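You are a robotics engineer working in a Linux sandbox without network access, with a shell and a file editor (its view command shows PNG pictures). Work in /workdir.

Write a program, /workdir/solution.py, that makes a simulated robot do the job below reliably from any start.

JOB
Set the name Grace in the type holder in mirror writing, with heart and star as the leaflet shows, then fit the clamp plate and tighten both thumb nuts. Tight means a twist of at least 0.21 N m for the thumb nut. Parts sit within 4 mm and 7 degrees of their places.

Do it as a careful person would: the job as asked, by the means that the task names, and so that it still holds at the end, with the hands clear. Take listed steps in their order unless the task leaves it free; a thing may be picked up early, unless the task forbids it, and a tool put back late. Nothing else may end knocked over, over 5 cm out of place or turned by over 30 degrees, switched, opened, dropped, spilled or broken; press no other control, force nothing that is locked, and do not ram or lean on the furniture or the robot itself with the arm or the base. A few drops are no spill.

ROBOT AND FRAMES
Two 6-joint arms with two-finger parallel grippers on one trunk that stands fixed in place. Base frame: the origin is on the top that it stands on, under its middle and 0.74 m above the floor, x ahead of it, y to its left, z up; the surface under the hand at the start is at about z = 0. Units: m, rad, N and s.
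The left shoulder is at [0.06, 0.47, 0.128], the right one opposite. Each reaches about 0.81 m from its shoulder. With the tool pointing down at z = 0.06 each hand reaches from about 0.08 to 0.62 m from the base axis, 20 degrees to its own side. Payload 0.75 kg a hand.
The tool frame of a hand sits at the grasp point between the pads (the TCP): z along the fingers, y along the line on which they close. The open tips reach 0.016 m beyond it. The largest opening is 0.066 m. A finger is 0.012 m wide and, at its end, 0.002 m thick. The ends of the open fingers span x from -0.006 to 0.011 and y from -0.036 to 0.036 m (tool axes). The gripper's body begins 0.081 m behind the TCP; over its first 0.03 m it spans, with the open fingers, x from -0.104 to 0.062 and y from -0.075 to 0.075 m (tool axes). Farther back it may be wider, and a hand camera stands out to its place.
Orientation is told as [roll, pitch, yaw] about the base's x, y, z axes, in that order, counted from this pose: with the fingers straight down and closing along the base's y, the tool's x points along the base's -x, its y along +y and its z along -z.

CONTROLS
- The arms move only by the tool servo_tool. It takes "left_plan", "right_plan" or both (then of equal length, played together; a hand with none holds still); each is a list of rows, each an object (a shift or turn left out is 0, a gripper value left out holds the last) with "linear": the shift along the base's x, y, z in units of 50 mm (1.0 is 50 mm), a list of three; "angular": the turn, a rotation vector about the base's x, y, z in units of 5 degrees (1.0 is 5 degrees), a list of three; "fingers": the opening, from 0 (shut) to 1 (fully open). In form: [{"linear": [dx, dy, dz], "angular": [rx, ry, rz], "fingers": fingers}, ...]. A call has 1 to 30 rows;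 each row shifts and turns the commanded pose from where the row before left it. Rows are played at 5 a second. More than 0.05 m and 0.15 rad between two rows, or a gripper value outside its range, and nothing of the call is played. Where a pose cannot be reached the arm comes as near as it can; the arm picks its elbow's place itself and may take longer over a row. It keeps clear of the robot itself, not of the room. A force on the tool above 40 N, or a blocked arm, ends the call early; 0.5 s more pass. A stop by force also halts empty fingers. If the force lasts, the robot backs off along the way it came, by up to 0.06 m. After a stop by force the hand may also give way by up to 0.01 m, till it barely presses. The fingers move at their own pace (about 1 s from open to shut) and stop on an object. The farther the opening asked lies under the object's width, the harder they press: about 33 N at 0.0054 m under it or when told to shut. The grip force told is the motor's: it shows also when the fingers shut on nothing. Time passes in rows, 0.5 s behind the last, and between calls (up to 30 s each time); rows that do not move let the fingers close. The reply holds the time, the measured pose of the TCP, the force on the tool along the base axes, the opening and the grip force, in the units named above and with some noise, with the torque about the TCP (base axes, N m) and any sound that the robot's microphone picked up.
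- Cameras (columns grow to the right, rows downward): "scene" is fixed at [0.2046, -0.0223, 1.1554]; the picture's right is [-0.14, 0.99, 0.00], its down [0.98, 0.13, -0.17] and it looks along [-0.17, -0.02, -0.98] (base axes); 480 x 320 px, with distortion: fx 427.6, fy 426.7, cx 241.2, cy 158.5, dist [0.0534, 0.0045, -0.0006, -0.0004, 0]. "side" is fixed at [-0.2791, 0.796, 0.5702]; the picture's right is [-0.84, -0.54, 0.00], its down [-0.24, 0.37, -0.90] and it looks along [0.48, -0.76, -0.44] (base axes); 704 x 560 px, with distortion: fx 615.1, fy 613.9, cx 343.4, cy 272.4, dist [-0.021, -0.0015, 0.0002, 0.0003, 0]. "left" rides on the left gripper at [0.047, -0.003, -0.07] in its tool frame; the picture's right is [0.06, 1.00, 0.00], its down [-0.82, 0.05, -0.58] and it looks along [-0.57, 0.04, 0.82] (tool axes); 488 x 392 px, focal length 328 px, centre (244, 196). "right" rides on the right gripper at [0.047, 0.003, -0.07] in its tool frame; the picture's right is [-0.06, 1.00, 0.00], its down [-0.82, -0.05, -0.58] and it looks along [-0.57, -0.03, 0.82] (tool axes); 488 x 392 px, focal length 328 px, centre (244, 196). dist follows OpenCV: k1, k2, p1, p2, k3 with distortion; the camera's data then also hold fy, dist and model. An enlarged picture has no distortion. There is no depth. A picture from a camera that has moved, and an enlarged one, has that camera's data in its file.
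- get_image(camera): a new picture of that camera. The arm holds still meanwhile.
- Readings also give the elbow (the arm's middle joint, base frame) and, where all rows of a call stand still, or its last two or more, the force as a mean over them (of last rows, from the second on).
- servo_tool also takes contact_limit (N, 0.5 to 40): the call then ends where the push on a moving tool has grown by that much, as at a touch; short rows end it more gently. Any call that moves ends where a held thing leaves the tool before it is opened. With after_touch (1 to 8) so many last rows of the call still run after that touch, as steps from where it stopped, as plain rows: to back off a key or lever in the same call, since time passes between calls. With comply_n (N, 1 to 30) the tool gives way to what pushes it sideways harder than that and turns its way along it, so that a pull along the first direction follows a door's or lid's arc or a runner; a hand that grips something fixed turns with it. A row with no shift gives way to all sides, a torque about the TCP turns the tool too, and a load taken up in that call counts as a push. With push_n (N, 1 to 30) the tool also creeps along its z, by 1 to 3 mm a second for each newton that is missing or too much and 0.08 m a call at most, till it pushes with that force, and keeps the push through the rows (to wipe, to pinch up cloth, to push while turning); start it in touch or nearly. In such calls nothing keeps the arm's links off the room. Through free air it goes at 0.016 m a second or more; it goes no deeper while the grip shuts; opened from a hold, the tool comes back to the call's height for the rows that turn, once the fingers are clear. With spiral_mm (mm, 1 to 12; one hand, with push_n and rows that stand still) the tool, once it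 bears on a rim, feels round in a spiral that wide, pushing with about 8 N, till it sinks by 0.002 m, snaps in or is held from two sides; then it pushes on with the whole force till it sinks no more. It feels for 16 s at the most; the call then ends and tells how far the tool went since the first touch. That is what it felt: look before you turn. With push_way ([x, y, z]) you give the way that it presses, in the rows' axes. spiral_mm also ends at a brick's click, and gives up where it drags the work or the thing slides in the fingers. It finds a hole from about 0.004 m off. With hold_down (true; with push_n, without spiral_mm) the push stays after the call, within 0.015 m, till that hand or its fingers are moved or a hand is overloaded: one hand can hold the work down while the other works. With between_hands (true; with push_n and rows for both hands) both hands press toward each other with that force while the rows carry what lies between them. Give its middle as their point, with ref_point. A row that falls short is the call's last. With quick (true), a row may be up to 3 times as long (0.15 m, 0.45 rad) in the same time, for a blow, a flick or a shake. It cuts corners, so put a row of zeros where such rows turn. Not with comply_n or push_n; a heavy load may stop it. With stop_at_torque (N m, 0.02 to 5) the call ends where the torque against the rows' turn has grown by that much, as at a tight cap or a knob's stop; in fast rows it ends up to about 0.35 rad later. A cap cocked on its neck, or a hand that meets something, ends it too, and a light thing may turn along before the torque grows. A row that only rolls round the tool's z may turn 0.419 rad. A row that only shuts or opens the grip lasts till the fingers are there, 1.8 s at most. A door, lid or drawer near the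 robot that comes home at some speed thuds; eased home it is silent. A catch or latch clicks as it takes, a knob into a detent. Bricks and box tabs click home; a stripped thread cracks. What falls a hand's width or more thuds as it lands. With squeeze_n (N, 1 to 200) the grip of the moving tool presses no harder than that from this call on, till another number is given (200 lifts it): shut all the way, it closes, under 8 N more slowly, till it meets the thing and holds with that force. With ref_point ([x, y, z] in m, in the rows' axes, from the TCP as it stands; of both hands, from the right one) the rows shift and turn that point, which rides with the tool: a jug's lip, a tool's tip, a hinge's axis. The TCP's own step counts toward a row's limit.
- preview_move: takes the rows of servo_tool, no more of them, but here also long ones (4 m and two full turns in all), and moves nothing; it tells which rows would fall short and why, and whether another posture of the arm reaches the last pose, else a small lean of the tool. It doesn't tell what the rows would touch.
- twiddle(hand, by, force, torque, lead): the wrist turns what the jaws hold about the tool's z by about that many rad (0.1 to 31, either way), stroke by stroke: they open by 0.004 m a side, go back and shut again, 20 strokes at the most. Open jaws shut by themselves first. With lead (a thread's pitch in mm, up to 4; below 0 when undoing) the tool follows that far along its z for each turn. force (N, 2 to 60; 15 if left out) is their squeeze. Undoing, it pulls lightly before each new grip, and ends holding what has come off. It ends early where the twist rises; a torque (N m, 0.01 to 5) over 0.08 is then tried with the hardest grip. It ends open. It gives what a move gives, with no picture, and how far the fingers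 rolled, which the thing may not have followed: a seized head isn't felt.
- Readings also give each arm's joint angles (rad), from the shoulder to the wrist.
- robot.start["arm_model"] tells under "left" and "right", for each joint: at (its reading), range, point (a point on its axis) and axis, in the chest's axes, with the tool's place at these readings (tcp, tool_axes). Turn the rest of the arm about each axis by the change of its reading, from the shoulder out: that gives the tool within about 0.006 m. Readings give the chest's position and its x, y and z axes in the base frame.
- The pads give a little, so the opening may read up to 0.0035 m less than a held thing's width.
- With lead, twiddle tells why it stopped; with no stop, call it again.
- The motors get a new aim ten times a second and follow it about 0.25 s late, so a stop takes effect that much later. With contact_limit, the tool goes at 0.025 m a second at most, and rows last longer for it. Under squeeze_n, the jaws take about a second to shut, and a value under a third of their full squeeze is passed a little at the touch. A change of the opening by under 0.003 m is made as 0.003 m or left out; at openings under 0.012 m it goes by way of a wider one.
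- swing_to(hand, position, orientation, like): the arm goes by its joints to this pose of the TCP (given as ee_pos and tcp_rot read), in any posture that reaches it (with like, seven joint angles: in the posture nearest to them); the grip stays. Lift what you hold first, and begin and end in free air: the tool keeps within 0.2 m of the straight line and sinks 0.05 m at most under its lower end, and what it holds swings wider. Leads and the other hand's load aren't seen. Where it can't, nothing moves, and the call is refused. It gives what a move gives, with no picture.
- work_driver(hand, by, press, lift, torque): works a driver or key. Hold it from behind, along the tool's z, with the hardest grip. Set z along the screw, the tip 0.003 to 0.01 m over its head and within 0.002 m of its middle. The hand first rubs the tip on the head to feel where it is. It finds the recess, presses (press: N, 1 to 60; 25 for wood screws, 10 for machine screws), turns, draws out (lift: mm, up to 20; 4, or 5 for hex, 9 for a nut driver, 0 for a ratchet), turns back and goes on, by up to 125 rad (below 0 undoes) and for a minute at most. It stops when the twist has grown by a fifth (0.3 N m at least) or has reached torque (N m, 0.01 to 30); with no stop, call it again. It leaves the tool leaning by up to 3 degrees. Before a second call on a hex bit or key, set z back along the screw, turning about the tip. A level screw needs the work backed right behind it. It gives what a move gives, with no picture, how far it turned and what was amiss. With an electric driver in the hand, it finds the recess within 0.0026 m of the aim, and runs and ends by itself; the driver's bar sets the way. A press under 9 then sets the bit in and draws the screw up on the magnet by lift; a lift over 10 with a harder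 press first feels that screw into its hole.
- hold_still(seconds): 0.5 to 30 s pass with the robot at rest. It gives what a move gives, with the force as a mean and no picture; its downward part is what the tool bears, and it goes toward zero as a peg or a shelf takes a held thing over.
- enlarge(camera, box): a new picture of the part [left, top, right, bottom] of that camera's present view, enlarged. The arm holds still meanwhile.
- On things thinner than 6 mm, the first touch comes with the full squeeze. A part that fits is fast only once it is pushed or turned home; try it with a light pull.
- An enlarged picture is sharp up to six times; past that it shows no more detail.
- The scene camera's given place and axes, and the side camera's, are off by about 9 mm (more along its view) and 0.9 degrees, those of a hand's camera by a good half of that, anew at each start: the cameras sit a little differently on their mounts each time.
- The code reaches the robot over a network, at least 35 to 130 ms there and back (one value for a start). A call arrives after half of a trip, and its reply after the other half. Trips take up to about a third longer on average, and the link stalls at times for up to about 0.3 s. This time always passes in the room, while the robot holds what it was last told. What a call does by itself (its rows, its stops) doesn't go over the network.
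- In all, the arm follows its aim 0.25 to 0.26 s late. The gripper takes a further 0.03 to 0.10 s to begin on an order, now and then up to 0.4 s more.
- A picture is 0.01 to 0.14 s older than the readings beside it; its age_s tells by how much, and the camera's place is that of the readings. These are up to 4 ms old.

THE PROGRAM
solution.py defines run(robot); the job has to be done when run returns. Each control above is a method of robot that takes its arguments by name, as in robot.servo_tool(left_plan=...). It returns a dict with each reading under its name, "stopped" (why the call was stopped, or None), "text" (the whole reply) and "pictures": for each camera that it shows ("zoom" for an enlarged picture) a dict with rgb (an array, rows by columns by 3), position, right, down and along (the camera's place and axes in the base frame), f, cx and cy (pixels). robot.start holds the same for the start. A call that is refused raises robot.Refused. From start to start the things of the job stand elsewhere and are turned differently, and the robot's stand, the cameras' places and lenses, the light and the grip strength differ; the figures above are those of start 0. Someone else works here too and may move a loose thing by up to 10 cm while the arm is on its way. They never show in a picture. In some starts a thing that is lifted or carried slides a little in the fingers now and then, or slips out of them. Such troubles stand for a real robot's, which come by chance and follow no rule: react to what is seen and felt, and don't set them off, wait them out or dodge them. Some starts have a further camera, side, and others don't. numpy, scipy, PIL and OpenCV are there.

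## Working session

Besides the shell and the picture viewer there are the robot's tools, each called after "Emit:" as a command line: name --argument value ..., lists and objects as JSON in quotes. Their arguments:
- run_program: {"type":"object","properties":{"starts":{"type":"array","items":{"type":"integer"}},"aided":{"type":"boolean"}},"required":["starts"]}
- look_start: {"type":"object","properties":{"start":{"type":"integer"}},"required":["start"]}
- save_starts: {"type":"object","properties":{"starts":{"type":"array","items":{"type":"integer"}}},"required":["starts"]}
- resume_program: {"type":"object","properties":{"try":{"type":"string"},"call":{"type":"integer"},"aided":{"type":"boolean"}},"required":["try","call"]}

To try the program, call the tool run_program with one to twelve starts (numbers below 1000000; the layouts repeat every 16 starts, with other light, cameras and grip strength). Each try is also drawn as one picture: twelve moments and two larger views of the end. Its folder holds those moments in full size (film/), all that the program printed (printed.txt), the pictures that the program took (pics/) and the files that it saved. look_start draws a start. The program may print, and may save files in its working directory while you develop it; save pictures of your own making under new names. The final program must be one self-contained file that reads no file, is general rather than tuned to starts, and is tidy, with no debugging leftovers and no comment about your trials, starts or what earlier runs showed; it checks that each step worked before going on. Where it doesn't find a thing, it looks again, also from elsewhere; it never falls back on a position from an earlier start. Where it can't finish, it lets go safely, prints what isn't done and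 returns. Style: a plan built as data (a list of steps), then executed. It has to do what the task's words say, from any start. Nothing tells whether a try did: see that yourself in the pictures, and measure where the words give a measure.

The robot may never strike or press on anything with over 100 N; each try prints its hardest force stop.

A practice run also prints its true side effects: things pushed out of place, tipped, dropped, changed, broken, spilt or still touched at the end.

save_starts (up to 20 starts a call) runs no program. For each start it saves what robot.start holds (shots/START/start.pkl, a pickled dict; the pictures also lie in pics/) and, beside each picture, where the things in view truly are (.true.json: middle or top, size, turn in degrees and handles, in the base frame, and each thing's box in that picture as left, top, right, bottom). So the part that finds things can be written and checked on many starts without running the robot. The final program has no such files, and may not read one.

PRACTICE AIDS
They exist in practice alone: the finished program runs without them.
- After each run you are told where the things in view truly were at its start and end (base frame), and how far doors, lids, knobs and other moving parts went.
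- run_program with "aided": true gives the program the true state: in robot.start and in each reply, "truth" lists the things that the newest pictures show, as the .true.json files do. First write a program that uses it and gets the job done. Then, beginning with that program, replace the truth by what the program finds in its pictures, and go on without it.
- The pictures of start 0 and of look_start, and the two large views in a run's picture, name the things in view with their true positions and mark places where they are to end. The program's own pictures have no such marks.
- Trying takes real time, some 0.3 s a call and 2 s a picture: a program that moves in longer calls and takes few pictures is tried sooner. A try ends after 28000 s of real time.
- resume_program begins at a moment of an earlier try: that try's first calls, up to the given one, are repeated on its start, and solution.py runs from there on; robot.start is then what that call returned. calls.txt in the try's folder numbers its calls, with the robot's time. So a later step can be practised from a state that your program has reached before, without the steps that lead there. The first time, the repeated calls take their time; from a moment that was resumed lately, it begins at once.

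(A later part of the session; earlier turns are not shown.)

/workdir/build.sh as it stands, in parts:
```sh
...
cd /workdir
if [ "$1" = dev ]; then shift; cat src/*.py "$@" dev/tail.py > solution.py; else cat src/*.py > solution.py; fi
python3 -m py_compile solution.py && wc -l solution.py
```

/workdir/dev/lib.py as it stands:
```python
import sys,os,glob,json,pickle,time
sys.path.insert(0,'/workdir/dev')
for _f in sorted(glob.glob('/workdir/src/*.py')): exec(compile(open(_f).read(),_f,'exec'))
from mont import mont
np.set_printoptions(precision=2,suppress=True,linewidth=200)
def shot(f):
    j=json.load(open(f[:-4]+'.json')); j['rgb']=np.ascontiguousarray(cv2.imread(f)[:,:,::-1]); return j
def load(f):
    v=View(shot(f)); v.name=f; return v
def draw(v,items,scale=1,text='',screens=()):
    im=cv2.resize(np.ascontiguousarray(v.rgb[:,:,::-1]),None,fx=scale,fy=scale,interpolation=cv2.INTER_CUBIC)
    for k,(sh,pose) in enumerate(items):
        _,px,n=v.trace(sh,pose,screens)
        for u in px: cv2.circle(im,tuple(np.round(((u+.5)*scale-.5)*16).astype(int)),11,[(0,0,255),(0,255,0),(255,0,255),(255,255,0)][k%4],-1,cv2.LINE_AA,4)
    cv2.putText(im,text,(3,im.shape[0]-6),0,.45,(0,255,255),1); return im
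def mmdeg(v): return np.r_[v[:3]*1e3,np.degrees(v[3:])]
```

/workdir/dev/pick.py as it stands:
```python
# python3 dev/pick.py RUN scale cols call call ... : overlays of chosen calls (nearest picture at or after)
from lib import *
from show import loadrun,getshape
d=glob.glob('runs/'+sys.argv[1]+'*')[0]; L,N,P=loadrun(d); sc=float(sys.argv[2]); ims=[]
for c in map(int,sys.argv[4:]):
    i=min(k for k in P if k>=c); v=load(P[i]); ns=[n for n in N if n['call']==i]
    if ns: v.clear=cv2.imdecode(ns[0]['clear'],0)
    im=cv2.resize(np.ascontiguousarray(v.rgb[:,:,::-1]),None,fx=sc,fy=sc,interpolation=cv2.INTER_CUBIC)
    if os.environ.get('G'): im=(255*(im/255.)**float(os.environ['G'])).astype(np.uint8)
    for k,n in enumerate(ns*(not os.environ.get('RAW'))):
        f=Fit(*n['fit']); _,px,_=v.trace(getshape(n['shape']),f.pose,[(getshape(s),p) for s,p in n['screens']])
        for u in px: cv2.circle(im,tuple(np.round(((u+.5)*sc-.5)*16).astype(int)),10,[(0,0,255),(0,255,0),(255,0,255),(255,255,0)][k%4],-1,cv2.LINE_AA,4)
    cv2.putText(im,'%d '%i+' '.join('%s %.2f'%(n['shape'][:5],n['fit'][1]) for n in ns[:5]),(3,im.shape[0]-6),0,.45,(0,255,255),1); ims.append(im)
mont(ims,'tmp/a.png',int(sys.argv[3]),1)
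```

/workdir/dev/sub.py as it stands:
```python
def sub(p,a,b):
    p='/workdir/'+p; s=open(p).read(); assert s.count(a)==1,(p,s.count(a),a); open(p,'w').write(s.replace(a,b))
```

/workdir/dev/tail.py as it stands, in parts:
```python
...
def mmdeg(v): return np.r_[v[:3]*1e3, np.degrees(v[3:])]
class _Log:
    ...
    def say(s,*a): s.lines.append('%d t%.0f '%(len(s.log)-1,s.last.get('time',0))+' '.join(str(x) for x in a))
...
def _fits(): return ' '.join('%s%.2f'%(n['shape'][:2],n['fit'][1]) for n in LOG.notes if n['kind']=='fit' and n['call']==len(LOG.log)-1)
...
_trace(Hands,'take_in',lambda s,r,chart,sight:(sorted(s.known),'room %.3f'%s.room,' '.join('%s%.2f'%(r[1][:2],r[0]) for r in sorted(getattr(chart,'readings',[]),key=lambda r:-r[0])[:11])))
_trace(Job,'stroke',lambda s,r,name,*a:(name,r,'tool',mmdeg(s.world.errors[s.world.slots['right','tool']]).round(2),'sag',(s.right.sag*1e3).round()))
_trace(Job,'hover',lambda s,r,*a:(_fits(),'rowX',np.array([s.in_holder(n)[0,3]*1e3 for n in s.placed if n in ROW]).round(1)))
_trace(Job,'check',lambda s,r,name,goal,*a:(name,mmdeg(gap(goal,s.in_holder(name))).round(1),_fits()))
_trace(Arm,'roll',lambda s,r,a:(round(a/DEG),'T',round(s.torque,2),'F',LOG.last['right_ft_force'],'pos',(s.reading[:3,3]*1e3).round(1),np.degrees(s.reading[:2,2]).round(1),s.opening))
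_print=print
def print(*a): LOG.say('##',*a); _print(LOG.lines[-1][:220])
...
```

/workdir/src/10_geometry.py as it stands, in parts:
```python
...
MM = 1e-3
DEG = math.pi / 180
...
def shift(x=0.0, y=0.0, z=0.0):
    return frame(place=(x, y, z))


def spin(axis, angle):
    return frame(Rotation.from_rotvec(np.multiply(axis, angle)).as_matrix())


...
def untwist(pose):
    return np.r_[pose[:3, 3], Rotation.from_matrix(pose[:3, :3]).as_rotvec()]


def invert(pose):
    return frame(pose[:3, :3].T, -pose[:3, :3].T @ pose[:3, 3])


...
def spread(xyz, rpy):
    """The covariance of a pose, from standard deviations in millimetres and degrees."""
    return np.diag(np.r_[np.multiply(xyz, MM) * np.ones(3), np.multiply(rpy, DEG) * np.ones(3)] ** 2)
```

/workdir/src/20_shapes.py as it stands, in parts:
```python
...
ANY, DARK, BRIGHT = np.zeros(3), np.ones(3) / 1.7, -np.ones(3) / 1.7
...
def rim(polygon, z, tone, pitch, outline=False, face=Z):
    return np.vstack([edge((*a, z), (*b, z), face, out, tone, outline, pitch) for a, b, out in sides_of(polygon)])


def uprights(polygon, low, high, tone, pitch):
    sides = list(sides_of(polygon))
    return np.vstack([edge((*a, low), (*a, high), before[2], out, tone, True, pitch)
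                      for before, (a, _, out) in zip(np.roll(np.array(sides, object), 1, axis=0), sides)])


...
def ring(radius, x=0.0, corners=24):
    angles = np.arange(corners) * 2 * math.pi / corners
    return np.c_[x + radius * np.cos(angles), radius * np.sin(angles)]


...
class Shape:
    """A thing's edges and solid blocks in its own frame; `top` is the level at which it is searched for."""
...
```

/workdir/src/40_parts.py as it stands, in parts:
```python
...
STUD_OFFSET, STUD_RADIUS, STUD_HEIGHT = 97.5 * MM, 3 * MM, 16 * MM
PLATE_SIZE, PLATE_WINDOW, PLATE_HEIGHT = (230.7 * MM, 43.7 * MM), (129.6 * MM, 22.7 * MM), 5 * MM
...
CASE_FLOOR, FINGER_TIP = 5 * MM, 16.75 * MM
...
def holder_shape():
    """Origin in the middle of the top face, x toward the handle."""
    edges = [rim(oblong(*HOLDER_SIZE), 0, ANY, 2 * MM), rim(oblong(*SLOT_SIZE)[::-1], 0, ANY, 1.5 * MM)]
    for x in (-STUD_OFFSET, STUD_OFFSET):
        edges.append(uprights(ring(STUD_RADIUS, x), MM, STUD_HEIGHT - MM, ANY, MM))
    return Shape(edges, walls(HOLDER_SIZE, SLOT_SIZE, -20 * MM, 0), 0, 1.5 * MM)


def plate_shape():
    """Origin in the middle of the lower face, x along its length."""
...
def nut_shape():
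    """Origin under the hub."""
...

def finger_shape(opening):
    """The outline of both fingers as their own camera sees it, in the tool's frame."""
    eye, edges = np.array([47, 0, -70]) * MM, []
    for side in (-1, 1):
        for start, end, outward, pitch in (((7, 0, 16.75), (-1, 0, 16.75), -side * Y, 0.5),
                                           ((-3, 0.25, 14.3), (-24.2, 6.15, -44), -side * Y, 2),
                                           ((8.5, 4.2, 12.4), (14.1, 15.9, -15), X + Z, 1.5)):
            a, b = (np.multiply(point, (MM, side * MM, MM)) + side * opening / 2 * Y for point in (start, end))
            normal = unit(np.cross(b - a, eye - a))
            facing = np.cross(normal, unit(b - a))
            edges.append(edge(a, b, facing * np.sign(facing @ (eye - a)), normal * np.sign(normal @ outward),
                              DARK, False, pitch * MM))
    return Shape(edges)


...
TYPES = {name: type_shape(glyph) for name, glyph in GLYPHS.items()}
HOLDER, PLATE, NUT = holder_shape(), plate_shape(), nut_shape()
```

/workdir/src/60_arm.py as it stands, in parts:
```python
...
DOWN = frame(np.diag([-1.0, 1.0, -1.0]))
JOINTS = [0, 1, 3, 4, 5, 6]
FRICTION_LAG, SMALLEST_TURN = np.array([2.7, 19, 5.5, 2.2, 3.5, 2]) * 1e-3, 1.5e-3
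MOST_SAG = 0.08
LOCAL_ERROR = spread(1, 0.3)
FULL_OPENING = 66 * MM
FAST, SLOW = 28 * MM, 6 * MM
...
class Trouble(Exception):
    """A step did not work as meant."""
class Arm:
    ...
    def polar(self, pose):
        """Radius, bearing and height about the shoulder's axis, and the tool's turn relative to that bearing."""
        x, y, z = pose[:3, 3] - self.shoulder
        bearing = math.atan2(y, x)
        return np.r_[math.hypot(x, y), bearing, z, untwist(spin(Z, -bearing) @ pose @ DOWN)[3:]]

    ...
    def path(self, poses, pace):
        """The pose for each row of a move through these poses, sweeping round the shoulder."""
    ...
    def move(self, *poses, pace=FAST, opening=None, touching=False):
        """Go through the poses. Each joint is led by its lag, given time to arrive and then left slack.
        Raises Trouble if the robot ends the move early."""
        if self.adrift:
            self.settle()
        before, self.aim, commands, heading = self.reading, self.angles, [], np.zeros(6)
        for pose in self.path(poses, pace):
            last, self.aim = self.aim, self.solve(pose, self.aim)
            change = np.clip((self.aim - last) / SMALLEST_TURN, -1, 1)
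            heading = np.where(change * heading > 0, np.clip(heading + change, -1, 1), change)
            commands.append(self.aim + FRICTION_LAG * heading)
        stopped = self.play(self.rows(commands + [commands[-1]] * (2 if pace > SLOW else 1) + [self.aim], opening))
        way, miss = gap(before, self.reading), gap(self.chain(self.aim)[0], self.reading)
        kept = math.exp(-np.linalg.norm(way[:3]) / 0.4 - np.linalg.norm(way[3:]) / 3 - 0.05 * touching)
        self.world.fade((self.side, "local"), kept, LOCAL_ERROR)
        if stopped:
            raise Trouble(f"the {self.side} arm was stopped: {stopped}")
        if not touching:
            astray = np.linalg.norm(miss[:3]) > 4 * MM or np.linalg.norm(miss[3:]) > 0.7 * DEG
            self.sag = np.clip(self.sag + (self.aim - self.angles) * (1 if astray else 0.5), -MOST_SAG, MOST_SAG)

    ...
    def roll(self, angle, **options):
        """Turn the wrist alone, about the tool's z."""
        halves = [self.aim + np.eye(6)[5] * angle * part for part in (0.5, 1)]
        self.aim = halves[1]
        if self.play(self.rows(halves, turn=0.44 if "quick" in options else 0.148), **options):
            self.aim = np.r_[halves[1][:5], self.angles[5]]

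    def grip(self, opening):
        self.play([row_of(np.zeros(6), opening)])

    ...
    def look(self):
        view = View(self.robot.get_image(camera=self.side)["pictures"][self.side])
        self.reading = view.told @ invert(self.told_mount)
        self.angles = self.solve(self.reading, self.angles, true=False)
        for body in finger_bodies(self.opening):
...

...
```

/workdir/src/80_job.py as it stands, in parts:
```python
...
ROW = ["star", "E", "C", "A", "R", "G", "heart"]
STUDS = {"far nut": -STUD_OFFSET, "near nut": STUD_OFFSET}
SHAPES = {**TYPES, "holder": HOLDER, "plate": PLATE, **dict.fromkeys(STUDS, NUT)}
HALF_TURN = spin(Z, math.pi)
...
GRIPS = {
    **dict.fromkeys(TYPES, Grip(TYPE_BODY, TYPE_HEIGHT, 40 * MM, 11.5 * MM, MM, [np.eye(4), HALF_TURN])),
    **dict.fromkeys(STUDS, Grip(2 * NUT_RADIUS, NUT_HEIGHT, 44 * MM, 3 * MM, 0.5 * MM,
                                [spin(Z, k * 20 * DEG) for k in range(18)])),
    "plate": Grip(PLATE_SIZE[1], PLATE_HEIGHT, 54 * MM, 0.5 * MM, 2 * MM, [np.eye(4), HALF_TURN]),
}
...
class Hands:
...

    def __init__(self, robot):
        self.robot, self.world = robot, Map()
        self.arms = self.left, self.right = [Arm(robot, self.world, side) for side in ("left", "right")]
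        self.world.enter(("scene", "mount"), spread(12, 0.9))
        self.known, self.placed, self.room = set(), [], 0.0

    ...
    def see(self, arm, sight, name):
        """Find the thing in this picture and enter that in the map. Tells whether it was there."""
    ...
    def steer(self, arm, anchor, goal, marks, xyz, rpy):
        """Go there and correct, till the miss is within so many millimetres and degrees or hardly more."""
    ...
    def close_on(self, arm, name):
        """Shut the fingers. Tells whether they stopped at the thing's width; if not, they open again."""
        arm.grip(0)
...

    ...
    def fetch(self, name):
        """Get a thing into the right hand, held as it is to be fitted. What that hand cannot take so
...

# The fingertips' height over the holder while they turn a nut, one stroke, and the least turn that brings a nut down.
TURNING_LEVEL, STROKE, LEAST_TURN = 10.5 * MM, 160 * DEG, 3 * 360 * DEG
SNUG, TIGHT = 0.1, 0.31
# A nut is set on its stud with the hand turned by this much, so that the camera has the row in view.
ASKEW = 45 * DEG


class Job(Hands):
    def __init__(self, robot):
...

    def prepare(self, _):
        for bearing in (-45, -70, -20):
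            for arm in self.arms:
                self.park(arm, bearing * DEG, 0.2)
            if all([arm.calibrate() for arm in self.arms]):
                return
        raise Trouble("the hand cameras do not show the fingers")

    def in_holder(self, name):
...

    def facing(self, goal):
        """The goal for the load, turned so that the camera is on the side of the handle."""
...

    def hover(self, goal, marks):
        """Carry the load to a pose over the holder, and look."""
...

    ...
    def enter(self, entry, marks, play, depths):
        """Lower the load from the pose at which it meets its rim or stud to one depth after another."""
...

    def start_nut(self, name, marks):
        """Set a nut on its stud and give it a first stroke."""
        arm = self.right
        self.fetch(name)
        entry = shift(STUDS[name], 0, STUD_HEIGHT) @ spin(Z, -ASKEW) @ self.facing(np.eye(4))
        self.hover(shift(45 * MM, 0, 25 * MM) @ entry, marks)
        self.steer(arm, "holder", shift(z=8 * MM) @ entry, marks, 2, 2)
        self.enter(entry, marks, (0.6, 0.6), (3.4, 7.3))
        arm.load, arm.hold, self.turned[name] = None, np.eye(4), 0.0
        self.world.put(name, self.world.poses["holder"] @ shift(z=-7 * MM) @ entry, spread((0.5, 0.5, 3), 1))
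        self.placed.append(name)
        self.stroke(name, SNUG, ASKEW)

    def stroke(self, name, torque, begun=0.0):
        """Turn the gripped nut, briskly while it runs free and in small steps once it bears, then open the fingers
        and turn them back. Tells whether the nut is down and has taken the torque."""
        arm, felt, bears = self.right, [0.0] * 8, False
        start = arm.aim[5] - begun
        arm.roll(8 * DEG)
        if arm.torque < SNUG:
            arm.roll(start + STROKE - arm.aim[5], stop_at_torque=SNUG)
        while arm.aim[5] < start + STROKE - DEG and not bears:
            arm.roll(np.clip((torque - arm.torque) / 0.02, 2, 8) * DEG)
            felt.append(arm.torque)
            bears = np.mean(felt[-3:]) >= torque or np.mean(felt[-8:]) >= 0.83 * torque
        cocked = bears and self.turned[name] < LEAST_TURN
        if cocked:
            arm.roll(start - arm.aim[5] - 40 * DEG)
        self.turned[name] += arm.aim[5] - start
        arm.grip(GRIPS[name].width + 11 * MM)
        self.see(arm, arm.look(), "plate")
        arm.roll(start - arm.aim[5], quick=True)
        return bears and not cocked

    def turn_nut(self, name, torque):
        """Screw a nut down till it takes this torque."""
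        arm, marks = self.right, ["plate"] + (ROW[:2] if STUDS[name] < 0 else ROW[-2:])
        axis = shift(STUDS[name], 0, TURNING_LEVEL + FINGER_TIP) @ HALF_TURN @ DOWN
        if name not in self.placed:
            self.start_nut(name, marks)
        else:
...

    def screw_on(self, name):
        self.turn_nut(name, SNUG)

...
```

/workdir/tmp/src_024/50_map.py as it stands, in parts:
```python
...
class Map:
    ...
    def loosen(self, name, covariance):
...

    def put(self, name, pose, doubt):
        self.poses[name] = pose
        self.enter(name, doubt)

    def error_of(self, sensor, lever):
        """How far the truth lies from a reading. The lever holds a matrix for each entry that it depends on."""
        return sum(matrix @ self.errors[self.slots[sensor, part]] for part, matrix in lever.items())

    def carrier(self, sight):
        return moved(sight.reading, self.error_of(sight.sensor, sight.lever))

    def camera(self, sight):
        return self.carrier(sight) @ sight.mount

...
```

```bash
cd /workdir
python3 - <<'EOF'
import sys; sys.path.insert(0,'dev')
from sub import sub
sub('src/60_arm.py','''FRICTION_LAG, SMALLEST_TURN = np.array([2.7, 19, 5.5, 2.2, 3.5, 2]) * 1e-3, 1.5e-3
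MOST_SAG = 0.08
''','''# How far friction holds each joint behind its command, and how much that grows with the hand's radius.
FRICTION_LAG, LAG_GROWTH = np.array([(2.5, 7.5, 5.5, 2, 3.5, 1.8), (0, 27, 0, 0, 0, 0)]) * 1e-3
SMALLEST_TURN, MOST_SAG = 1.5e-3, 0.08
''')
sub('src/60_arm.py','commands.append(self.aim + FRICTION_LAG * heading)','commands.append(self.aim + (FRICTION_LAG + LAG_GROWTH * self.polar(pose)[0]) * heading)')
sub('src/60_arm.py','astray = np.linalg.norm(miss[:3]) > 4 * MM or np.linalg.norm(miss[3:]) > 0.7 * DEG','astray = np.linalg.norm(miss[:3]) > 5 * MM or np.linalg.norm(miss[3:]) > DEG')
sub('src/50_map.py','''    def put(self, name, pose, doubt):
        self.poses[name] = pose
        self.enter(name, doubt)
''','''    def put(self, name, pose, doubt):
        self.poses[name] = pose
        self.enter(name, doubt)

    def put_on(self, base, name, offset, doubt):
        """Enter a thing by its pose on another one, whose uncertainty it shares."""
        self.put(name, self.poses[base] @ offset, doubt)
        carry, back = np.eye(len(self.errors)), invert(offset)
        lever = np.kron(np.eye(2), back[:3, :3])
        lever[:3, 3:] = np.cross(np.eye(3), back[:3, 3]) @ back[:3, :3]
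        carry[np.ix_(self.slots[name], self.slots[base])] = lever
        self.covariance = carry @ self.covariance @ carry.T
''')
sub('src/40_parts.py','''def finger_shape(opening):''','''def stud_shape():
    """What shows of a stud above the plate. Origin at its foot."""
    edges = [uprights(ring(STUD_RADIUS), PLATE_HEIGHT + MM, STUD_HEIGHT - 4 * MM, BRIGHT, 0.3 * MM),
             rim(ring(2 * MM), STUD_HEIGHT, ANY, MM)]
    return Shape(edges, (), STUD_HEIGHT, 0.5 * MM)


def finger_shape(opening):''')
sub('src/40_parts.py','HOLDER, PLATE, NUT = holder_shape(), plate_shape(), nut_shape()','HOLDER, PLATE, NUT, STUD = holder_shape(), plate_shape(), nut_shape(), stud_shape()')
sub('src/80_job.py','"plate": PLATE, **dict','"plate": PLATE, "stud": STUD, **dict')
s=open('src/80_job.py').read()
a=s.index('    def start_nut('); b=s.index('    def screw_on(')
s=s[:a]+'''    def start_nut(self, name, marks):
        """Find the stud, set the nut on it and give it a first stroke."""
        arm, world = self.right, self.world
        self.fetch(name)
        askew = spin(Z, -ASKEW) @ self.facing(np.eye(4))
        aside = shift(STUDS[name], 12 * MM, STUD_HEIGHT + 20 * MM) @ askew
        self.hover(shift(z=10 * MM) @ aside, marks)
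        world.put_on("holder", "stud", shift(STUDS[name]), spread((1.2, 0.8, 0.3), 0.1))
        self.steer(arm, "holder", aside, marks + ["stud"], 2, 2)
        entry = shift(*self.in_holder("stud")[:2, 3], STUD_HEIGHT) @ askew
        self.steer(arm, "holder", shift(z=7 * MM) @ entry, marks, 2, 2)
        self.enter(entry, marks, (0.6, 0.6), (3.4, 7.3))
        arm.load, arm.hold = None, np.eye(4)
        world.put_on("holder", name, shift(z=THREAD_START - STUD_HEIGHT) @ entry, spread((0.5, 0.5, 1), 1))
        self.placed.append(name)
        self.stroke(name, marks, SNUG, ASKEW)

    def stroke(self, name, marks, torque, begun=0.0):
        """Turn the gripped nut, briskly while it runs free and in small steps once it bears, then open the fingers
        and turn them back. Tells whether the nut is down and has taken the torque."""
        arm, felt, bears = self.right, [0.0] * 8, False
        start = arm.aim[5] - begun
        arm.roll(8 * DEG)
        if arm.torque < SNUG:
            arm.roll(start + STROKE - arm.aim[5], stop_at_torque=SNUG)
        while arm.aim[5] < start + STROKE - DEG and not bears:
            arm.roll(np.clip((torque - arm.torque) / 0.02, 2, 8) * DEG)
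            felt.append(arm.torque)
            bears = np.mean(felt[-3:]) >= torque or np.mean(felt[-8:]) >= 0.83 * torque
        cocked = bears and self.in_holder(name)[2, 3] > PLATE_HEIGHT + 3 * MM
        if cocked:
            arm.roll(start - arm.aim[5] - 40 * DEG)
        turn = arm.aim[5] - start - begun
        self.world.poses[name] = self.world.poses[name] @ spin(Z, -turn) @ shift(z=-PITCH * turn / (2 * math.pi))
        self.world.loosen(name, spread(0.25, (0.2, 0.2, 5)))
        arm.grip(GRIPS[name].width + 11 * MM)
        sight = arm.look()
        for mark in marks:
            self.see(arm, sight, mark)
        arm.roll(start - arm.aim[5], quick=True)
        return bears and not cocked

    def turn_nut(self, name, torque):
        """Screw a nut down till it takes this torque."""
        arm, marks = self.right, (ROW[:2] if STUDS[name] < 0 else ROW[:-3:-1]) + ["plate"]
        grasp = shift(z=TURNING_LEVEL + FINGER_TIP) @ HALF_TURN @ DOWN
        if name not in self.placed:
            self.start_nut(name, marks)
        else:
            self.hover(shift(STUDS[name] + 40 * MM, 0, 40 * MM) @ grasp, marks)
            self.steer(arm, "holder", shift(STUDS[name], 0, 22 * MM) @ grasp, marks, (2, 2, 3), 2)
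        for _ in range(24):
            axis = shift(*self.in_holder(name)[:2, 3]) @ grasp @ invert(arm.wrist)
            self.steer(arm, "holder", axis, marks + [name], (1.2, 1.2, 1.8), (1.2, 1.2, 5))
            if not self.close_on(arm, name):
                self.placed.remove(name)
                self.known.discard(name)
                raise Trouble(f"{name} is not on its stud")
            if self.stroke(name, marks, torque):
                arm.move(shift(z=30 * MM) @ arm.pose, pace=2 * SLOW)
                return
        raise Trouble(f"{name} does not get tight")

'''+s[b:]
open('src/80_job.py','w').write(s)
sub('src/80_job.py','''# The fingertips' height over the holder while they turn a nut, one stroke, and the least turn that brings a nut down.
TURNING_LEVEL, STROKE, LEAST_TURN = 10.5 * MM, 160 * DEG, 3 * 360 * DEG
SNUG, TIGHT = 0.1, 0.31
# A nut is set on its stud with the hand turned by this much, so that the camera has the row in view.
ASKEW = 45 * DEG
''','''# The fingertips' height over the holder while they turn a nut, one stroke, and the part of it by which the hand
# is already turned when it sets a nut on its stud, so that the camera has the row in view.
TURNING_LEVEL, STROKE, ASKEW = 10.5 * MM, 160 * DEG, 90 * DEG
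THREAD_START, PITCH = 11.7 * MM, MM
SNUG, TIGHT = 0.1, 0.31
''')
sub('src/80_job.py','''    def __init__(self, robot):
        super().__init__(robot)
        self.turned = {}

    def prepare''','''    def prepare''')
sub('dev/tail.py',"""(name,r,'tool',""","""(name,r,mmdeg(untwist(s.in_holder(name))).round(1),_fits(),'tool',""")
sub('dev/tail.py',"""if n in ROW]).round(1)))""","""if n in ROW]).round(1)))
_enter=Job.enter
def _e(s,entry,*a): LOG.say('  enter',(entry[:3,3]*1e3).round(1)); return _enter(s,entry,*a)
Job.enter=_e""")
EOF
python3 dev/resume.py 030_start67 "screw on the near nut"
```

```text
1441 solution.py
resume 030_start67 690
```

Emit:
resume_program --try "030_start67" --call 690

```text
start 67: the program ran to its end; ended at 1084 s after 264 calls; force stops 0; side effects: none; picture: runs/031_start67/film.png
truly, at the start (base frame, m): star type middle [0.178, 0.11, 0.017], turned -118.0 degrees; letter e type middle [0.275, 0.184, 0.017], turned -121.0 degrees; letter c type middle [0.27, 0.062, 0.017], turned -118.0 degrees; letter a type middle [0.321, 0.159, 0.017], turned -121.0 degrees; letter r type middle [0.229, 0.208, 0.017], turned -121.0 degrees; letter g type middle [0.25, 0.135, 0.017], turned -115.0 degrees; heart type middle [0.204, 0.159, 0.017], turned -115.0 degrees; clamp plate middle [0.339, -0.271, 0.017], turned -101.0 degrees; thumb nut middle [0.131, -0.365, 0.008], turned 163.0 degrees; thumb nut middle [0.423, -0.184, 0.008], turned 30.0 degrees; letter b type middle [0.296, 0.111, 0.017], turned -115.0 degrees; type case middle [0.25, 0.135, 0.004], turned -118.0 degrees; type holder middle [0.25, -0.213, 0.024], turned -90.0 degrees; letter k type middle [0.224, 0.086, 0.017], turned -118.0 degrees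; plate rest middle [0.339, -0.271, 0.007], turned -101.0 degrees; leaflet middle [0.569, -0.225, 0.133], turned -90.0 degrees
truly, at the end (base frame, m): star type middle [0.25, -0.097, 0.03], turned -90.0 degrees; letter e type middle [0.25, -0.115, 0.03], turned -90.0 degrees; letter c type middle [0.25, -0.131, 0.03], turned -90.0 degrees; letter a type middle [0.25, -0.149, 0.03], turned -90.0 degrees; letter r type middle [0.25, -0.167, 0.03], turned -90.0 degrees; letter g type middle [0.25, -0.184, 0.03], turned -90.0 degrees; heart type middle [0.25, -0.204, 0.03], turned -90.0 degrees; clamp plate middle [0.25, -0.15, 0.029], turned -90.0 degrees; thumb nut middle [0.249, -0.247, 0.039], turned 107.0 degrees; thumb nut middle [0.251, -0.052, 0.039], turned -120.0 degrees; type holder middle [0.25, -0.212, 0.024], turned -90.0 degrees; plate rest middle [0.339, -0.271, 0.007], turned -101.0 degrees; type case middle [0.25, 0.135, 0.004], turned -118.0 degrees; letter b type middle [0.296, 0.111, 0.017], turned -115.0 degrees; letter k type middle [0.224, 0.086, 0.017], turned -118.0 degrees; leaflet middle [0.569, -0.225, 0.133], turned -90.0 degrees
264 t1084 ## Done.
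calls 265 time 1084.4 cpu 6.5
```

```bash
cd /workdir; grep -v " roll " runs/031_start67/trace.txt | cut -c1-210 | head -100; grep -A30 "STEP tighten the far" runs/031_start67/trace.txt | cut -c1-200;  tail -25 runs/031_start67/trace.txt | cut -c1-200
```

```text
0 t761 STEP screw on the near nut
0 t761   pick right near nut False [  0.   0.   0.   0. 180.   0.] 0.0387
1 t764   pick left near nut False [  0.   0.   0.   0. 180.   0.] 0.0313
1 t764   pick right near nut False [  0.   0.   0.   0. 180.   0.] 0.0387
1 t764   pick left near nut False [  0.   0.   0.   0. 180.   0.] 0.0313
6 t769   go r near nut [11.2 -9.4 37.3] miss [ 1.5 -0.2  1.8 -0.3 -0.2  1. ] F [0.7, 0.3, 0.8] NU0.94
8 t771   go r near nut [ 6.5 -5.5 20.4] miss [ 0.  -0.6  0.9  0.  -0.3  0.3] F [-1.3, 0.9, 0.1] NU0.89
11 t774   pick right near nut True [ -1.2  -0.1 -23.1  -7.1 -19.6  38.9] 0.027
18 t790   put_down right
23 t798   go r near nut [ 0.4 -0.3 37.8] miss [-0.8 -0.7 -0.   0.2  0.2  0.2] F [0.8, 1.6, 0.1] NU0.92
25 t800   go r near nut [ 0.4 -0.3 19.8] miss [ 0.1 -0.7 -0.  -0.3  0.1 -0. ] F [1.9, 3.0, -0.7] NU0.94
28 t803   pick right near nut True [ -1.1  -0.  -19.8   0.3   0.1  39.8] 0.027
31 t810   hover NU0.97 he0.67 G0.87 PL0.68 rowX [-54.8 -36.7 -21.   -3.4  14.8  32.8  52.2]
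33 t812   go r holder [97.5 12.  36. ] miss [ 0.6  0.1  1.8 -0.1  0.5  0. ] F [0.7, -0.2, -0.9] NU0.99 he0.78 G0.83 PL0.71 ST0.83
35 t814   go r holder [97.   0.2 23. ] miss [ 0.5 -0.8 -0.4  0.   0.   0.3] F [-1.3, -1.3, -0.7] NU1.00 he0.66 G0.80 PL0.85
35 t814   enter [97.   0.2 16. ]
37 t816   go r holder [97.   0.2 18. ] miss [-1.5  1.3  0.8  0.3  0.3 -0.2] F [1.5, 1.2, 0.4] NU1.00 he0.71 G0.78 PL0.80
39 t817   go r holder [97.   0.2 18. ] miss [-0.4  0.4  0.3  0.2  0.1  0.1] F [-0.3, -1.1, -0.3] NU0.99 he0.67 G0.80 PL0.84
41 t818   go r holder [97.   0.2 12.6] miss [-1.7  1.7  3.8 -1.6  0.2  0.4] F [-0.1, 0.2, 7.1] NU1.00 he0.66 G0.79 PL0.81
43 t820   go r holder [97.   0.2 18. ] miss [-0.4 -0.  -0.3 -0.6  0.   0.1] F [2.2, 0.0, 0.1] NU1.00 he0.67 G0.82 PL0.91
45 t821   go r holder [97.   0.2 12.6] miss [-0.  -0.6  0.3 -0.3 -0.3 -0.9] F [1.4, 2.8, -0.2] NU1.00 he0.70 G0.83 PL0.86
47 t823   go r holder [97.   0.2  8.7] miss [-0.4 -0.4  2.8 -0.   0.2 -0.6] F [-1.0, -2.5, 11.5] NU1.00 he0.65 G0.80 PL0.87
52 t829   stroke near nut False [97.   0.2 11.5 -0.  -0.  60. ]  tool [ 1.55  0.52 -1.14 -0.01 -0.26 -0.04] sag [  2. -14.  -5.  -2.   2.   1.]
54 t830   go r holder [98.5 -0.3 27.3] miss [ 0.2 -1.3 -0.2  0.1 -0.4  0.3] F [1.2, 0.0, 0.3] he0.82 G0.86 PL0.92 NU0.77
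56 t832   go r holder [98.5 -0.3 27.3] miss [-0.2  0.9  0.2  0.2  0.1 -0. ] F [-1.4, -0.2, -1.4] he0.85 G0.89 PL0.94 NU0.78
62 t841   stroke near nut False [  97.7    0.2   11.1    0.2   -0.4 -100.7]  tool [ 1.5   0.55 -1.1  -0.02 -0.2  -0.04] sag [  0. -13.  -5.  -1.   2.   1.]
64 t842   go r holder [99.2 -0.3 27.3] miss [-0.8  0.8  0.2  0.1  0.1 -0. ] F [0.6, 1.9, -0.2] he0.83 G0.89 PL0.95 NU0.88
118 t895   stroke near nut False [ 97.7   0.   10.6  -0.8  -0.2 100.3]  tool [ 1.49  0.55 -1.13 -0.01 -0.19 -0.04] sag [  0. -14.  -3.  -2.   1.   1.]
120 t896   go r holder [99.2 -0.5 27.3] miss [-0.7  0.9 -0.   0.2  0.  -0.3] F [-0.7, 1.5, 0.2] he0.84 G0.88 PL0.93 NU0.84
126 t906   stroke near nut False [ 97.7   0.   10.1  -0.   -0.9 -54.8]  tool [ 1.46  0.55 -1.19 -0.02 -0.18 -0.04] sag [  1. -14.  -2.  -2.   2.  -2.]
128 t907   go r holder [99.2 -0.6 27.3] miss [ 0.7  0.1 -0.4  0.1 -0.1  0.4] F [-0.3, 1.5, 0.7] he0.83 G0.86 PL0.96 NU0.79
134 t917   stroke near nut False [ 97.9  -0.    9.8  -1.3   0.3 146.6]  tool [ 1.44  0.57 -1.27  0.   -0.16 -0.04] sag [  1. -14.  -3.  -2.   1.   2.]
136 t918   go r holder [99.3 -0.6 27.3] miss [ 0.5  0.7 -0.3  0.1 -0.1 -0.2] F [0.9, 0.3, -0.2] he0.85 G0.89 PL0.94 NU0.85
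142 t928   stroke near nut False [ 97.9  -0.    9.3  -0.4  -1.1 -14.2]  tool [ 1.44  0.57 -1.27  0.   -0.15 -0.04] sag [  2. -15.  -2.  -3.   1.   1.]
144 t930   go r holder [99.3 -0.6 27.3] miss [ 0.1  0.9 -0.1  0.2 -0.   0.3] F [0.5, 0.5, 1.3] he0.81 G0.89 PL0.94 NU0.84
150 t939   stroke near nut False [  97.8   -0.     9.     1.6   -1.2 -173.2]  tool [ 1.43  0.58 -1.29  0.   -0.14 -0.04] sag [  2. -15.  -2.  -2.   1.   3.]
152 t940   go r holder [99.2 -0.6 27.3] miss [ 0.   0.5  0.1  0.2 -0.1  0.1] F [0.3, 0.4, -0.7] he0.83 G0.88 PL0.96 NU0.84
158 t951   stroke near nut False [97.8 -0.   8.5 -1.  -0.9 31. ]  tool [ 1.42  0.59 -1.33  0.01 -0.13 -0.04] sag [  1. -15.  -2.  -2.   1.   2.]
160 t952   go r holder [99.2 -0.6 27.3] miss [-0.1  0.4 -0.4  0.3 -0.  -0.2] F [0.0, -0.8, 0.0] he0.85 G0.84 PL0.94 NU0.81
166 t963   stroke near nut False [  97.9   -0.1    8.     0.9   -1.5 -127.8]  tool [ 1.42  0.6  -1.38  0.02 -0.12 -0.04] sag [  0. -15.  -3.  -0.   2.  -2.]
168 t964   go r holder [99.3 -0.7 27.3] miss [ 0.3  0.2 -0.1 -0.  -0.2  0.2] F [0.7, 1.6, 0.4] he0.84 G0.86 PL0.95 NU0.84
174 t974   stroke near nut False [97.9 -0.   7.6 -1.4 -0.6 71.4]  tool [ 1.42  0.62 -1.41  0.03 -0.11 -0.04] sag [ -0. -15.  -3.  -0.   1.  -0.]
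176 t975   go r holder [99.3 -0.7 27.3] miss [ 0.1  1.2 -0.4  0.2  0.1  0.2] F [-0.2, 1.8, -0.1] he0.84 G0.87 PL0.98 NU0.88
182 t986   stroke near nut False [ 97.9  -0.    7.1   0.4  -1.5 -86.4]  tool [ 1.41  0.61 -1.43  0.03 -0.11 -0.04] sag [  1. -15.  -3.   0.   3.   2.]
184 t987   go r holder [99.3 -0.6 27.3] miss [ 0.1  0.5 -0.   0.1  0.  -0. ] F [0.6, 0.7, 0.5] he0.82 G0.83 PL0.95 NU0.87
190 t998   stroke near nut False [ 97.8  -0.1   6.7  -1.8  -0.  118.2]  tool [ 1.41  0.61 -1.42  0.03 -0.11 -0.04] sag [  1. -15.  -3.  -1.   3.   3.]
192 t999   go r holder [99.2 -0.7 27.3] miss [-0.2  0.1 -0.4  0.3 -0.1  0.2] F [1.7, 1.7, -0.5] he0.83 G0.84 PL0.95 NU0.86
198 t1008   stroke near nut False [ 97.9  -0.1   6.3  -0.3  -1.5 -40.6]  tool [ 1.4   0.61 -1.43  0.03 -0.1  -0.04] sag [ -1. -15.  -3.   2.   3.   1.]
200 t1010   go r holder [99.3 -0.7 27.3] miss [ 0.1 -0.3 -0.7 -0.  -0.1  0.1] F [1.1, 3.0, -0.9] he0.83 G0.83 PL0.96 NU0.84
206 t1022   stroke near nut False [ 97.9  -0.2   5.9  -1.9   0.8 158.8]  tool [ 1.41  0.6  -1.41  0.02 -0.1  -0.04] sag [ -1. -15.  -4.   1.   4.   2.]
208 t1023   go r holder [99.3 -0.8 27.3] miss [ 0.3  0.8 -0.9  0.2 -0.1  0.2] F [1.7, 2.3, -0.2] he0.84 G0.88 PL0.97 NU0.85
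211 t1027   ! servo_tool stopped in row 5 (right hand): the torque grew by the amount asked; the commanded pose is now the measured one []
217 t1032   stroke near nut True [ 97.9  -0.1   5.8  -1.8   0.1 115.4]  tool [ 1.4   0.6  -1.46  0.01 -0.11 -0.04] sag [ -1. -15.  -5.   2.   5.   3.]
218 t1033   ! swing_to None []
219 t1034 STEP tighten the far nut
221 t1037   hover st0.91 E0.95 PL0.78 rowX [-54.5 -36.4 -20.8  -3.1  15.   32.9  52.3]
223 t1040   go r holder [-97.5   0.   49.2] miss [-0.4  0.5 -3.3 -0.2 -0.4  0.1] F [-0.7, 0.1, -0.8] st1.00 E0.00 PL0.86
225 t1041   go r holder [-97.5   0.   49.2] miss [ 0.1  0.9 -2.1  0.1 -0.1  0. ] F [-0.1, 0.0, -0.8] st1.00 E0.00 PL0.84
227 t1043   go r holder [-95.6  -0.9  27.3] miss [0.6 0.6 0.1 0.1 0.1 0. ] F [0.5, 0.7, -0.5] st1.00 E0.00 PL0.77 NU0.89
240 t1055   stroke far nut True [-98.1   1.1   7.1  -1.4  -0.5  99.8]  tool [ 1.4   0.59 -1.42  0.02 -0.11 -0.04] sag [ -1. -22.  -6.   0.  -0.   1.]
241 t1057 STEP tighten the near nut
243 t1060   hover he0.58 G0.81 PL0.96 rowX [-54.5 -36.4 -20.8  -3.1  15.   32.9  52.3]
245 t1063   go r holder [97.5  0.  49.2] miss [ 1.3 -1.  -1.6 -0.2 -0.3 -0.2] F [-1.3, -2.3, -0.8] he0.82 G0.85 PL0.93
247 t1065   go r holder [99.3 -0.7 27.3] miss [-0.4 -1.6 -0.4 -0.  -0.3 -0.1] F [1.0, -0.7, -0.9] he0.86 G0.91 PL0.92 NU0.87
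249 t1066   go r holder [99.3 -0.7 27.3] miss [-1.   0.7 -0.1  0.3  0.1 -0. ] F [-0.7, 0.0, -0.9] he0.84 G0.83 PL0.95 NU0.86
261 t1078   stroke near nut True [98.   0.   5.7 -1.4 -0.4 77.1]  tool [ 1.39  0.59 -1.53  0.   -0.12 -0.04] sag [  2. -11.  -8.  -1.   4.   3.]
262 t1080 STEP clear the hands
264 t1084 ## Done.
219 t1034 STEP tighten the far nut
221 t1037   hover st0.91 E0.95 PL0.78 rowX [-54.5 -36.4 -20.8  -3.1  15.   32.9  52.3]
223 t1040   go r holder [-97.5   0.   49.2] miss [-0.4  0.5 -3.3 -0.2 -0.4  0.1] F [-0.7, 0.1, -0.8] st1.00 E0.00 PL0.86
225 t1041   go r holder [-97.5   0.   49.2] miss [ 0.1  0.9 -2.1  0.1 -0.1  0. ] F [-0.1, 0.0, -0.8] st1.00 E0.00 PL0.84
227 t1043   go r holder [-95.6  -0.9  27.3] miss [0.6 0.6 0.1 0.1 0.1 0. ] F [0.5, 0.7, -0.5] st1.00 E0.00 PL0.77 NU0.89
229 t1045   roll 8 T 0.21 F [-0.4, -0.7, 0.6] pos [251.8 -55.4  53.5] [ 2.7 -1.8] 0.0264
230 t1046   roll 5 T 0.22 F [0.6, -0.5, -0.2] pos [251.8 -55.1  53.5] [ 2.7 -1.8] 0.0263
231 t1047   roll 4 T 0.29 F [-2.1, -3.5, 0.0] pos [251.7 -55.7  53.6] [ 2.6 -1.9] 0.0263
232 t1048   roll 2 T 0.31 F [0.2, -1.1, 3.1] pos [251.6 -55.9  53.5] [ 2.5 -1.9] 0.0263
233 t1049   roll 2 T 0.31 F [-2.2, -2.2, 4.5] pos [251.4 -55.9  53.5] [ 2.6 -2. ] 0.0263
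234 t1050   roll 2 T 0.14 F [-1.9, -5.3, 4.0] pos [251.3 -56.1  53.5] [ 2.5 -2. ] 0.0259
235 t1051   roll 8 T 0.28 F [-5.0, -6.3, 4.4] pos [250.1 -56.8  53.6] [ 2.4 -2.3] 0.0252
236 t1052   roll 2 T 0.3 F [-3.9, -5.0, 3.7] pos [249.8 -57.   53.6] [ 2.4 -2.3] 0.0251
237 t1053   roll 2 T 0.36 F [-3.0, -3.3, 2.7] pos [249.5 -57.1  53.5] [ 2.4 -2.3] 0.025
240 t1055   roll -35 T -0.03 F [0.3, 0.5, -0.2] pos [252.6 -56.2  53.6] [ 2.7 -1.8] 0.039
240 t1055   stroke far nut True [-98.1   1.1   7.1  -1.4  -0.5  99.8]  tool [ 1.4   0.59 -1.42  0.02 -0.11 -0.04] sag [ -1. -22.  -6.   0.  -0.   1.]
241 t1057 STEP tighten the near nut
243 t1060   hover he0.58 G0.81 PL0.96 rowX [-54.5 -36.4 -20.8  -3.1  15.   32.9  52.3]
245 t1063   go r holder [97.5  0.  49.2] miss [ 1.3 -1.  -1.6 -0.2 -0.3 -0.2] F [-1.3, -2.3, -0.8] he0.82 G0.85 PL0.93
247 t1065   go r holder [99.3 -0.7 27.3] miss [-0.4 -1.6 -0.4 -0.  -0.3 -0.1] F [1.0, -0.7, -0.9] he0.86 G0.91 PL0.92 NU0.87
249 t1066   go r holder [99.3 -0.7 27.3] miss [-1.   0.7 -0.1  0.3  0.1 -0. ] F [-0.7, 0.0, -0.9] he0.84 G0.83 PL0.95 NU0.86
251 t1069   roll 8 T 0.24 F [0.0, -0.9, -0.8] pos [ 253.5 -248.7   53.3] [ 1.9 -2.6] 0.027
252 t1070   roll 3 T 0.26 F [-0.7, -1.5, -0.3] pos [ 253.5 -248.5   53.4] [ 1.8 -2.5] 0.027
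253 t1071   roll 3 T 0.17 F [0.3, 0.8, 0.7] pos [ 253.5 -248.5   53.3] [ 1.7 -2.5] 0.0269
254 t1072   roll 7 T 0.23 F [-0.5, 1.2, 1.2] pos [ 253.5 -248.    53.3] [ 1.7 -2.4] 0.0264
255 t1073   roll 4 T 0.25 F [0.5, 2.0, -0.5] pos [ 253.5 -248.1   53.3] [ 1.8 -2.4] 0.0263
256 t1074   roll 3 T 0.3 F [-0.2, -1.4, -0.2] pos [ 253.5 -248.1   53.4] [ 1.7 -2.4] 0.0263
257 t1075   roll 2 T 0.32 F [-1.0, -0.3, 0.3] pos [ 253.5 -248.2   53.3] [ 1.8 -2.5] 0.0263
258 t1076   roll 2 T 0.34 F [0.3, -0.2, 1.7] pos [ 253.4 -248.2   53.3] [ 1.8 -2.5] 0.0263
261 t1078   roll -32 T 0.02 F [0.0, -0.2, -0.8] pos [ 253.6 -248.4   53.4] [ 1.7 -2.5] 0.0393
261 t1078   stroke near nut True [98.   0.   5.7 -1.4 -0.4 77.1]  tool [ 1.39  0.59 -1.53  0.   -0.12 -0.04] sag [  2. -11.  -8.  -1.   4.   3.]
232 t1048   roll 2 T 0.31 F [0.2, -1.1, 3.1] pos [251.6 -55.9  53.5] [ 2.5 -1.9] 0.0263
233 t1049   roll 2 T 0.31 F [-2.2, -2.2, 4.5] pos [251.4 -55.9  53.5] [ 2.6 -2. ] 0.0263
234 t1050   roll 2 T 0.14 F [-1.9, -5.3, 4.0] pos [251.3 -56.1  53.5] [ 2.5 -2. ] 0.0259
235 t1051   roll 8 T 0.28 F [-5.0, -6.3, 4.4] pos [250.1 -56.8  53.6] [ 2.4 -2.3] 0.0252
236 t1052   roll 2 T 0.3 F [-3.9, -5.0, 3.7] pos [249.8 -57.   53.6] [ 2.4 -2.3] 0.0251
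237 t1053   roll 2 T 0.36 F [-3.0, -3.3, 2.7] pos [249.5 -57.1  53.5] [ 2.4 -2.3] 0.025
240 t1055   roll -35 T -0.03 F [0.3, 0.5, -0.2] pos [252.6 -56.2  53.6] [ 2.7 -1.8] 0.039
240 t1055   stroke far nut True [-98.1   1.1   7.1  -1.4  -0.5  99.8]  tool [ 1.4   0.59 -1.42  0.02 -0.11 -0.04] sag [ -1. -22.  -6.   0.  -0.   1.]
241 t1057 STEP tighten the near nut
243 t1060   hover he0.58 G0.81 PL0.96 rowX [-54.5 -36.4 -20.8  -3.1  15.   32.9  52.3]
245 t1063   go r holder [97.5  0.  49.2] miss [ 1.3 -1.  -1.6 -0.2 -0.3 -0.2] F [-1.3, -2.3, -0.8] he0.82 G0.85 PL0.93
247 t1065   go r holder [99.3 -0.7 27.3] miss [-0.4 -1.6 -0.4 -0.  -0.3 -0.1] F [1.0, -0.7, -0.9] he0.86 G0.91 PL0.92 NU0.87
249 t1066   go r holder [99.3 -0.7 27.3] miss [-1.   0.7 -0.1  0.3  0.1 -0. ] F [-0.7, 0.0, -0.9] he0.84 G0.83 PL0.95 NU0.86
251 t1069   roll 8 T 0.24 F [0.0, -0.9, -0.8] pos [ 253.5 -248.7   53.3] [ 1.9 -2.6] 0.027
252 t1070   roll 3 T 0.26 F [-0.7, -1.5, -0.3] pos [ 253.5 -248.5   53.4] [ 1.8 -2.5] 0.027
253 t1071   roll 3 T 0.17 F [0.3, 0.8, 0.7] pos [ 253.5 -248.5   53.3] [ 1.7 -2.5] 0.0269
254 t1072   roll 7 T 0.23 F [-0.5, 1.2, 1.2] pos [ 253.5 -248.    53.3] [ 1.7 -2.4] 0.0264
255 t1073   roll 4 T 0.25 F [0.5, 2.0, -0.5] pos [ 253.5 -248.1   53.3] [ 1.8 -2.4] 0.0263
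256 t1074   roll 3 T 0.3 F [-0.2, -1.4, -0.2] pos [ 253.5 -248.1   53.4] [ 1.7 -2.4] 0.0263
257 t1075   roll 2 T 0.32 F [-1.0, -0.3, 0.3] pos [ 253.5 -248.2   53.3] [ 1.8 -2.5] 0.0263
258 t1076   roll 2 T 0.34 F [0.3, -0.2, 1.7] pos [ 253.4 -248.2   53.3] [ 1.8 -2.5] 0.0263
261 t1078   roll -32 T 0.02 F [0.0, -0.2, -0.8] pos [ 253.6 -248.4   53.4] [ 1.7 -2.5] 0.0393
261 t1078   stroke near nut True [98.   0.   5.7 -1.4 -0.4 77.1]  tool [ 1.39  0.59 -1.53  0.   -0.12 -0.04] sag [  2. -11.  -8.  -1.   4.   3.]
262 t1080 STEP clear the hands
264 t1084 ## Done.
```

```bash
cd /workdir && awk '$1>=56 && $1<=80' runs/031_start67/trace.txt | cut -c1-150; awk '$1>=548 && $1<=556' runs/030_start67/trace.txt | cut -c1-150; grep " roll 8 " runs/031_start67/trace.txt runs/030_start6*/trace.txt | awk '{print $6}' | tr '\n' ' '; python3 dev/pick.py 031_start67 1.3 3 31 33 41 47 56 208
```

```text
56 t832   go r holder [98.5 -0.3 27.3] miss [-0.2  0.9  0.2  0.2  0.1 -0. ] F [-1.4, -0.2, -1.4] he0.85 G0.89 PL0.94 NU0.78
58 t834   roll 8 T -0.01 F [-0.5, -0.9, 0.0] pos [ 253.9 -248.8   53.2] [ 1.9 -2.4] 0.0264
59 t838   roll 152 T 0.01 F [2.4, 1.9, -2.7] pos [ 253.7 -247.9   53.2] [ 2.  -2.5] 0.0264
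62 t841   roll -160 T -0.01 F [-0.3, 0.3, -1.4] pos [ 253.6 -248.2   53.4] [ 1.9 -2.4] 0.0394
62 t841   stroke near nut False [  97.7    0.2   11.1    0.2   -0.4 -100.7]  tool [ 1.5   0.55 -1.1  -0.02 -0.2  -0.04] sag [  0. -13.  -5.  -1.   2. 
64 t842   go r holder [99.2 -0.3 27.3] miss [-0.8  0.8  0.2  0.1  0.1 -0. ] F [0.6, 1.9, -0.2] he0.83 G0.89 PL0.95 NU0.88
66 t844   roll 8 T 0.1 F [-0.7, 2.0, 1.5] pos [ 253.8 -248.9   53.2] [ 1.7 -2.4] 0.0265
67 t845   roll 2 T 0.05 F [-2.3, -0.3, 2.4] pos [ 253.9 -249.2   53.2] [ 1.7 -2.4] 0.0265
68 t846   roll 2 T 0.01 F [-0.1, 2.3, 1.6] pos [ 253.9 -249.1   53.2] [ 1.8 -2.5] 0.0264
69 t847   roll 4 T 0.08 F [-0.5, 3.3, 3.6] pos [ 253.9 -249.1   53.2] [ 1.8 -2.5] 0.0264
70 t848   roll 2 T 0.06 F [0.3, 3.1, 4.7] pos [ 253.9 -249.1   53.2] [ 2.  -2.5] 0.0264
71 t849   roll 2 T 0.04 F [0.1, 0.7, 0.3] pos [ 253.8 -249.1   53.2] [ 1.8 -2.5] 0.0264
72 t850   roll 3 T 0.05 F [1.1, 2.8, 0.9] pos [ 253.8 -249.2   53.1] [ 1.8 -2.3] 0.0264
73 t851   roll 2 T 0.02 F [0.7, 1.7, 0.6] pos [ 253.8 -249.1   53.2] [ 2.  -2.4] 0.0264
74 t852   roll 4 T 0.05 F [-0.5, 2.3, 1.6] pos [ 253.7 -249.1   53.1] [ 1.9 -2.4] 0.0264
75 t853   roll 3 T 0.05 F [0.8, 1.7, -0.7] pos [ 253.7 -249.1   53.2] [ 2.  -2.5] 0.0264
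76 t854   roll 3 T 0.0 F [1.0, 2.3, 0.6] pos [ 253.7 -249.1   53.2] [ 2.  -2.4] 0.0264
77 t855   roll 5 T 0.03 F [-0.2, 3.0, 3.2] pos [ 253.6 -249.1   53.1] [ 1.8 -2.4] 0.0264
78 t856   roll 4 T 0.04 F [0.6, 1.8, 0.0] pos [ 253.6 -249.    53.2] [ 2.  -2.4] 0.0264
79 t857   roll 3 T 0.05 F [0.9, 1.6, -0.7] pos [ 253.6 -249.    53.2] [ 2.  -2.5] 0.0264
80 t858   roll 3 T 0.01 F [0.8, 2.9, 0.4] pos [ 253.6 -249.    53.2] [ 1.9 -2.4] 0.0263
548 t599   go r holder [-95.8  -0.6  27.3] miss [-0.7  0.2  1.3  0.3  0.   0. ] F [-0.6, -3.2, -0.6] PL0.98 st0.93 E0.00
550 t602   roll 8 T 0.1 F [-1.1, -0.8, 0.1] pos [251.9 -53.8  56.1] [ 3.  -1.3] 0.0264
551 t602   roll 2 T 0.08 F [-1.0, -3.1, 0.5] pos [251.8 -53.8  56.1] [ 3.  -1.4] 0.0264
552 t603   roll 2 T 0.08 F [-0.6, -2.5, -0.2] pos [251.8 -53.8  56.1] [ 3.  -1.4] 0.0263
553 t604   roll 2 T 0.03 F [-1.6, -0.8, 0.2] pos [251.7 -53.8  56.1] [ 3.  -1.4] 0.0263
554 t606   roll 3 T 0.02 F [0.7, -0.3, 4.2] pos [251.7 -53.7  56.1] [ 3.  -1.2] 0.0263
555 t606   roll 4 T 0.07 F [-0.7, -1.6, 0.1] pos [251.7 -53.7  56.1] [ 3.1 -1.3] 0.0263
556 t608   roll 2 T 0.02 F [-1.0, -0.7, 0.5] pos [251.6 -53.7  56.1] [ 3.1 -1.3] 0.0263
0.04 -0.01 0.1 0.05 0.06 0.04 0.05 0.02 0.04 0.09 0.02 0.01 0.09 0.04 0.05 0.15 0.21 0.28 0.24 -0.02 0.03 0.05 0.04 0.01 0.01 0.02 0.05 0.06 0.03 0.05 0.03 0.05 0.06 0.37 0.02 -0.03 0.02 -0.01 0.01 0.01 0.04 0.05 0.01 0.03 -0.01 0.01 0.04 0.03 -0.01 -0.0 0.04 -0.0 0.05 0.04 0.01 -0.04 0.01 0.0 0.03 0.04 0.01 -0.01 0.03 0.04 0.08 0.01 0.08 0.1 0.09 0.01 0.03 0.0 0.02 0.03 0.04 0.04 0.21 0.02 0.03 
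```

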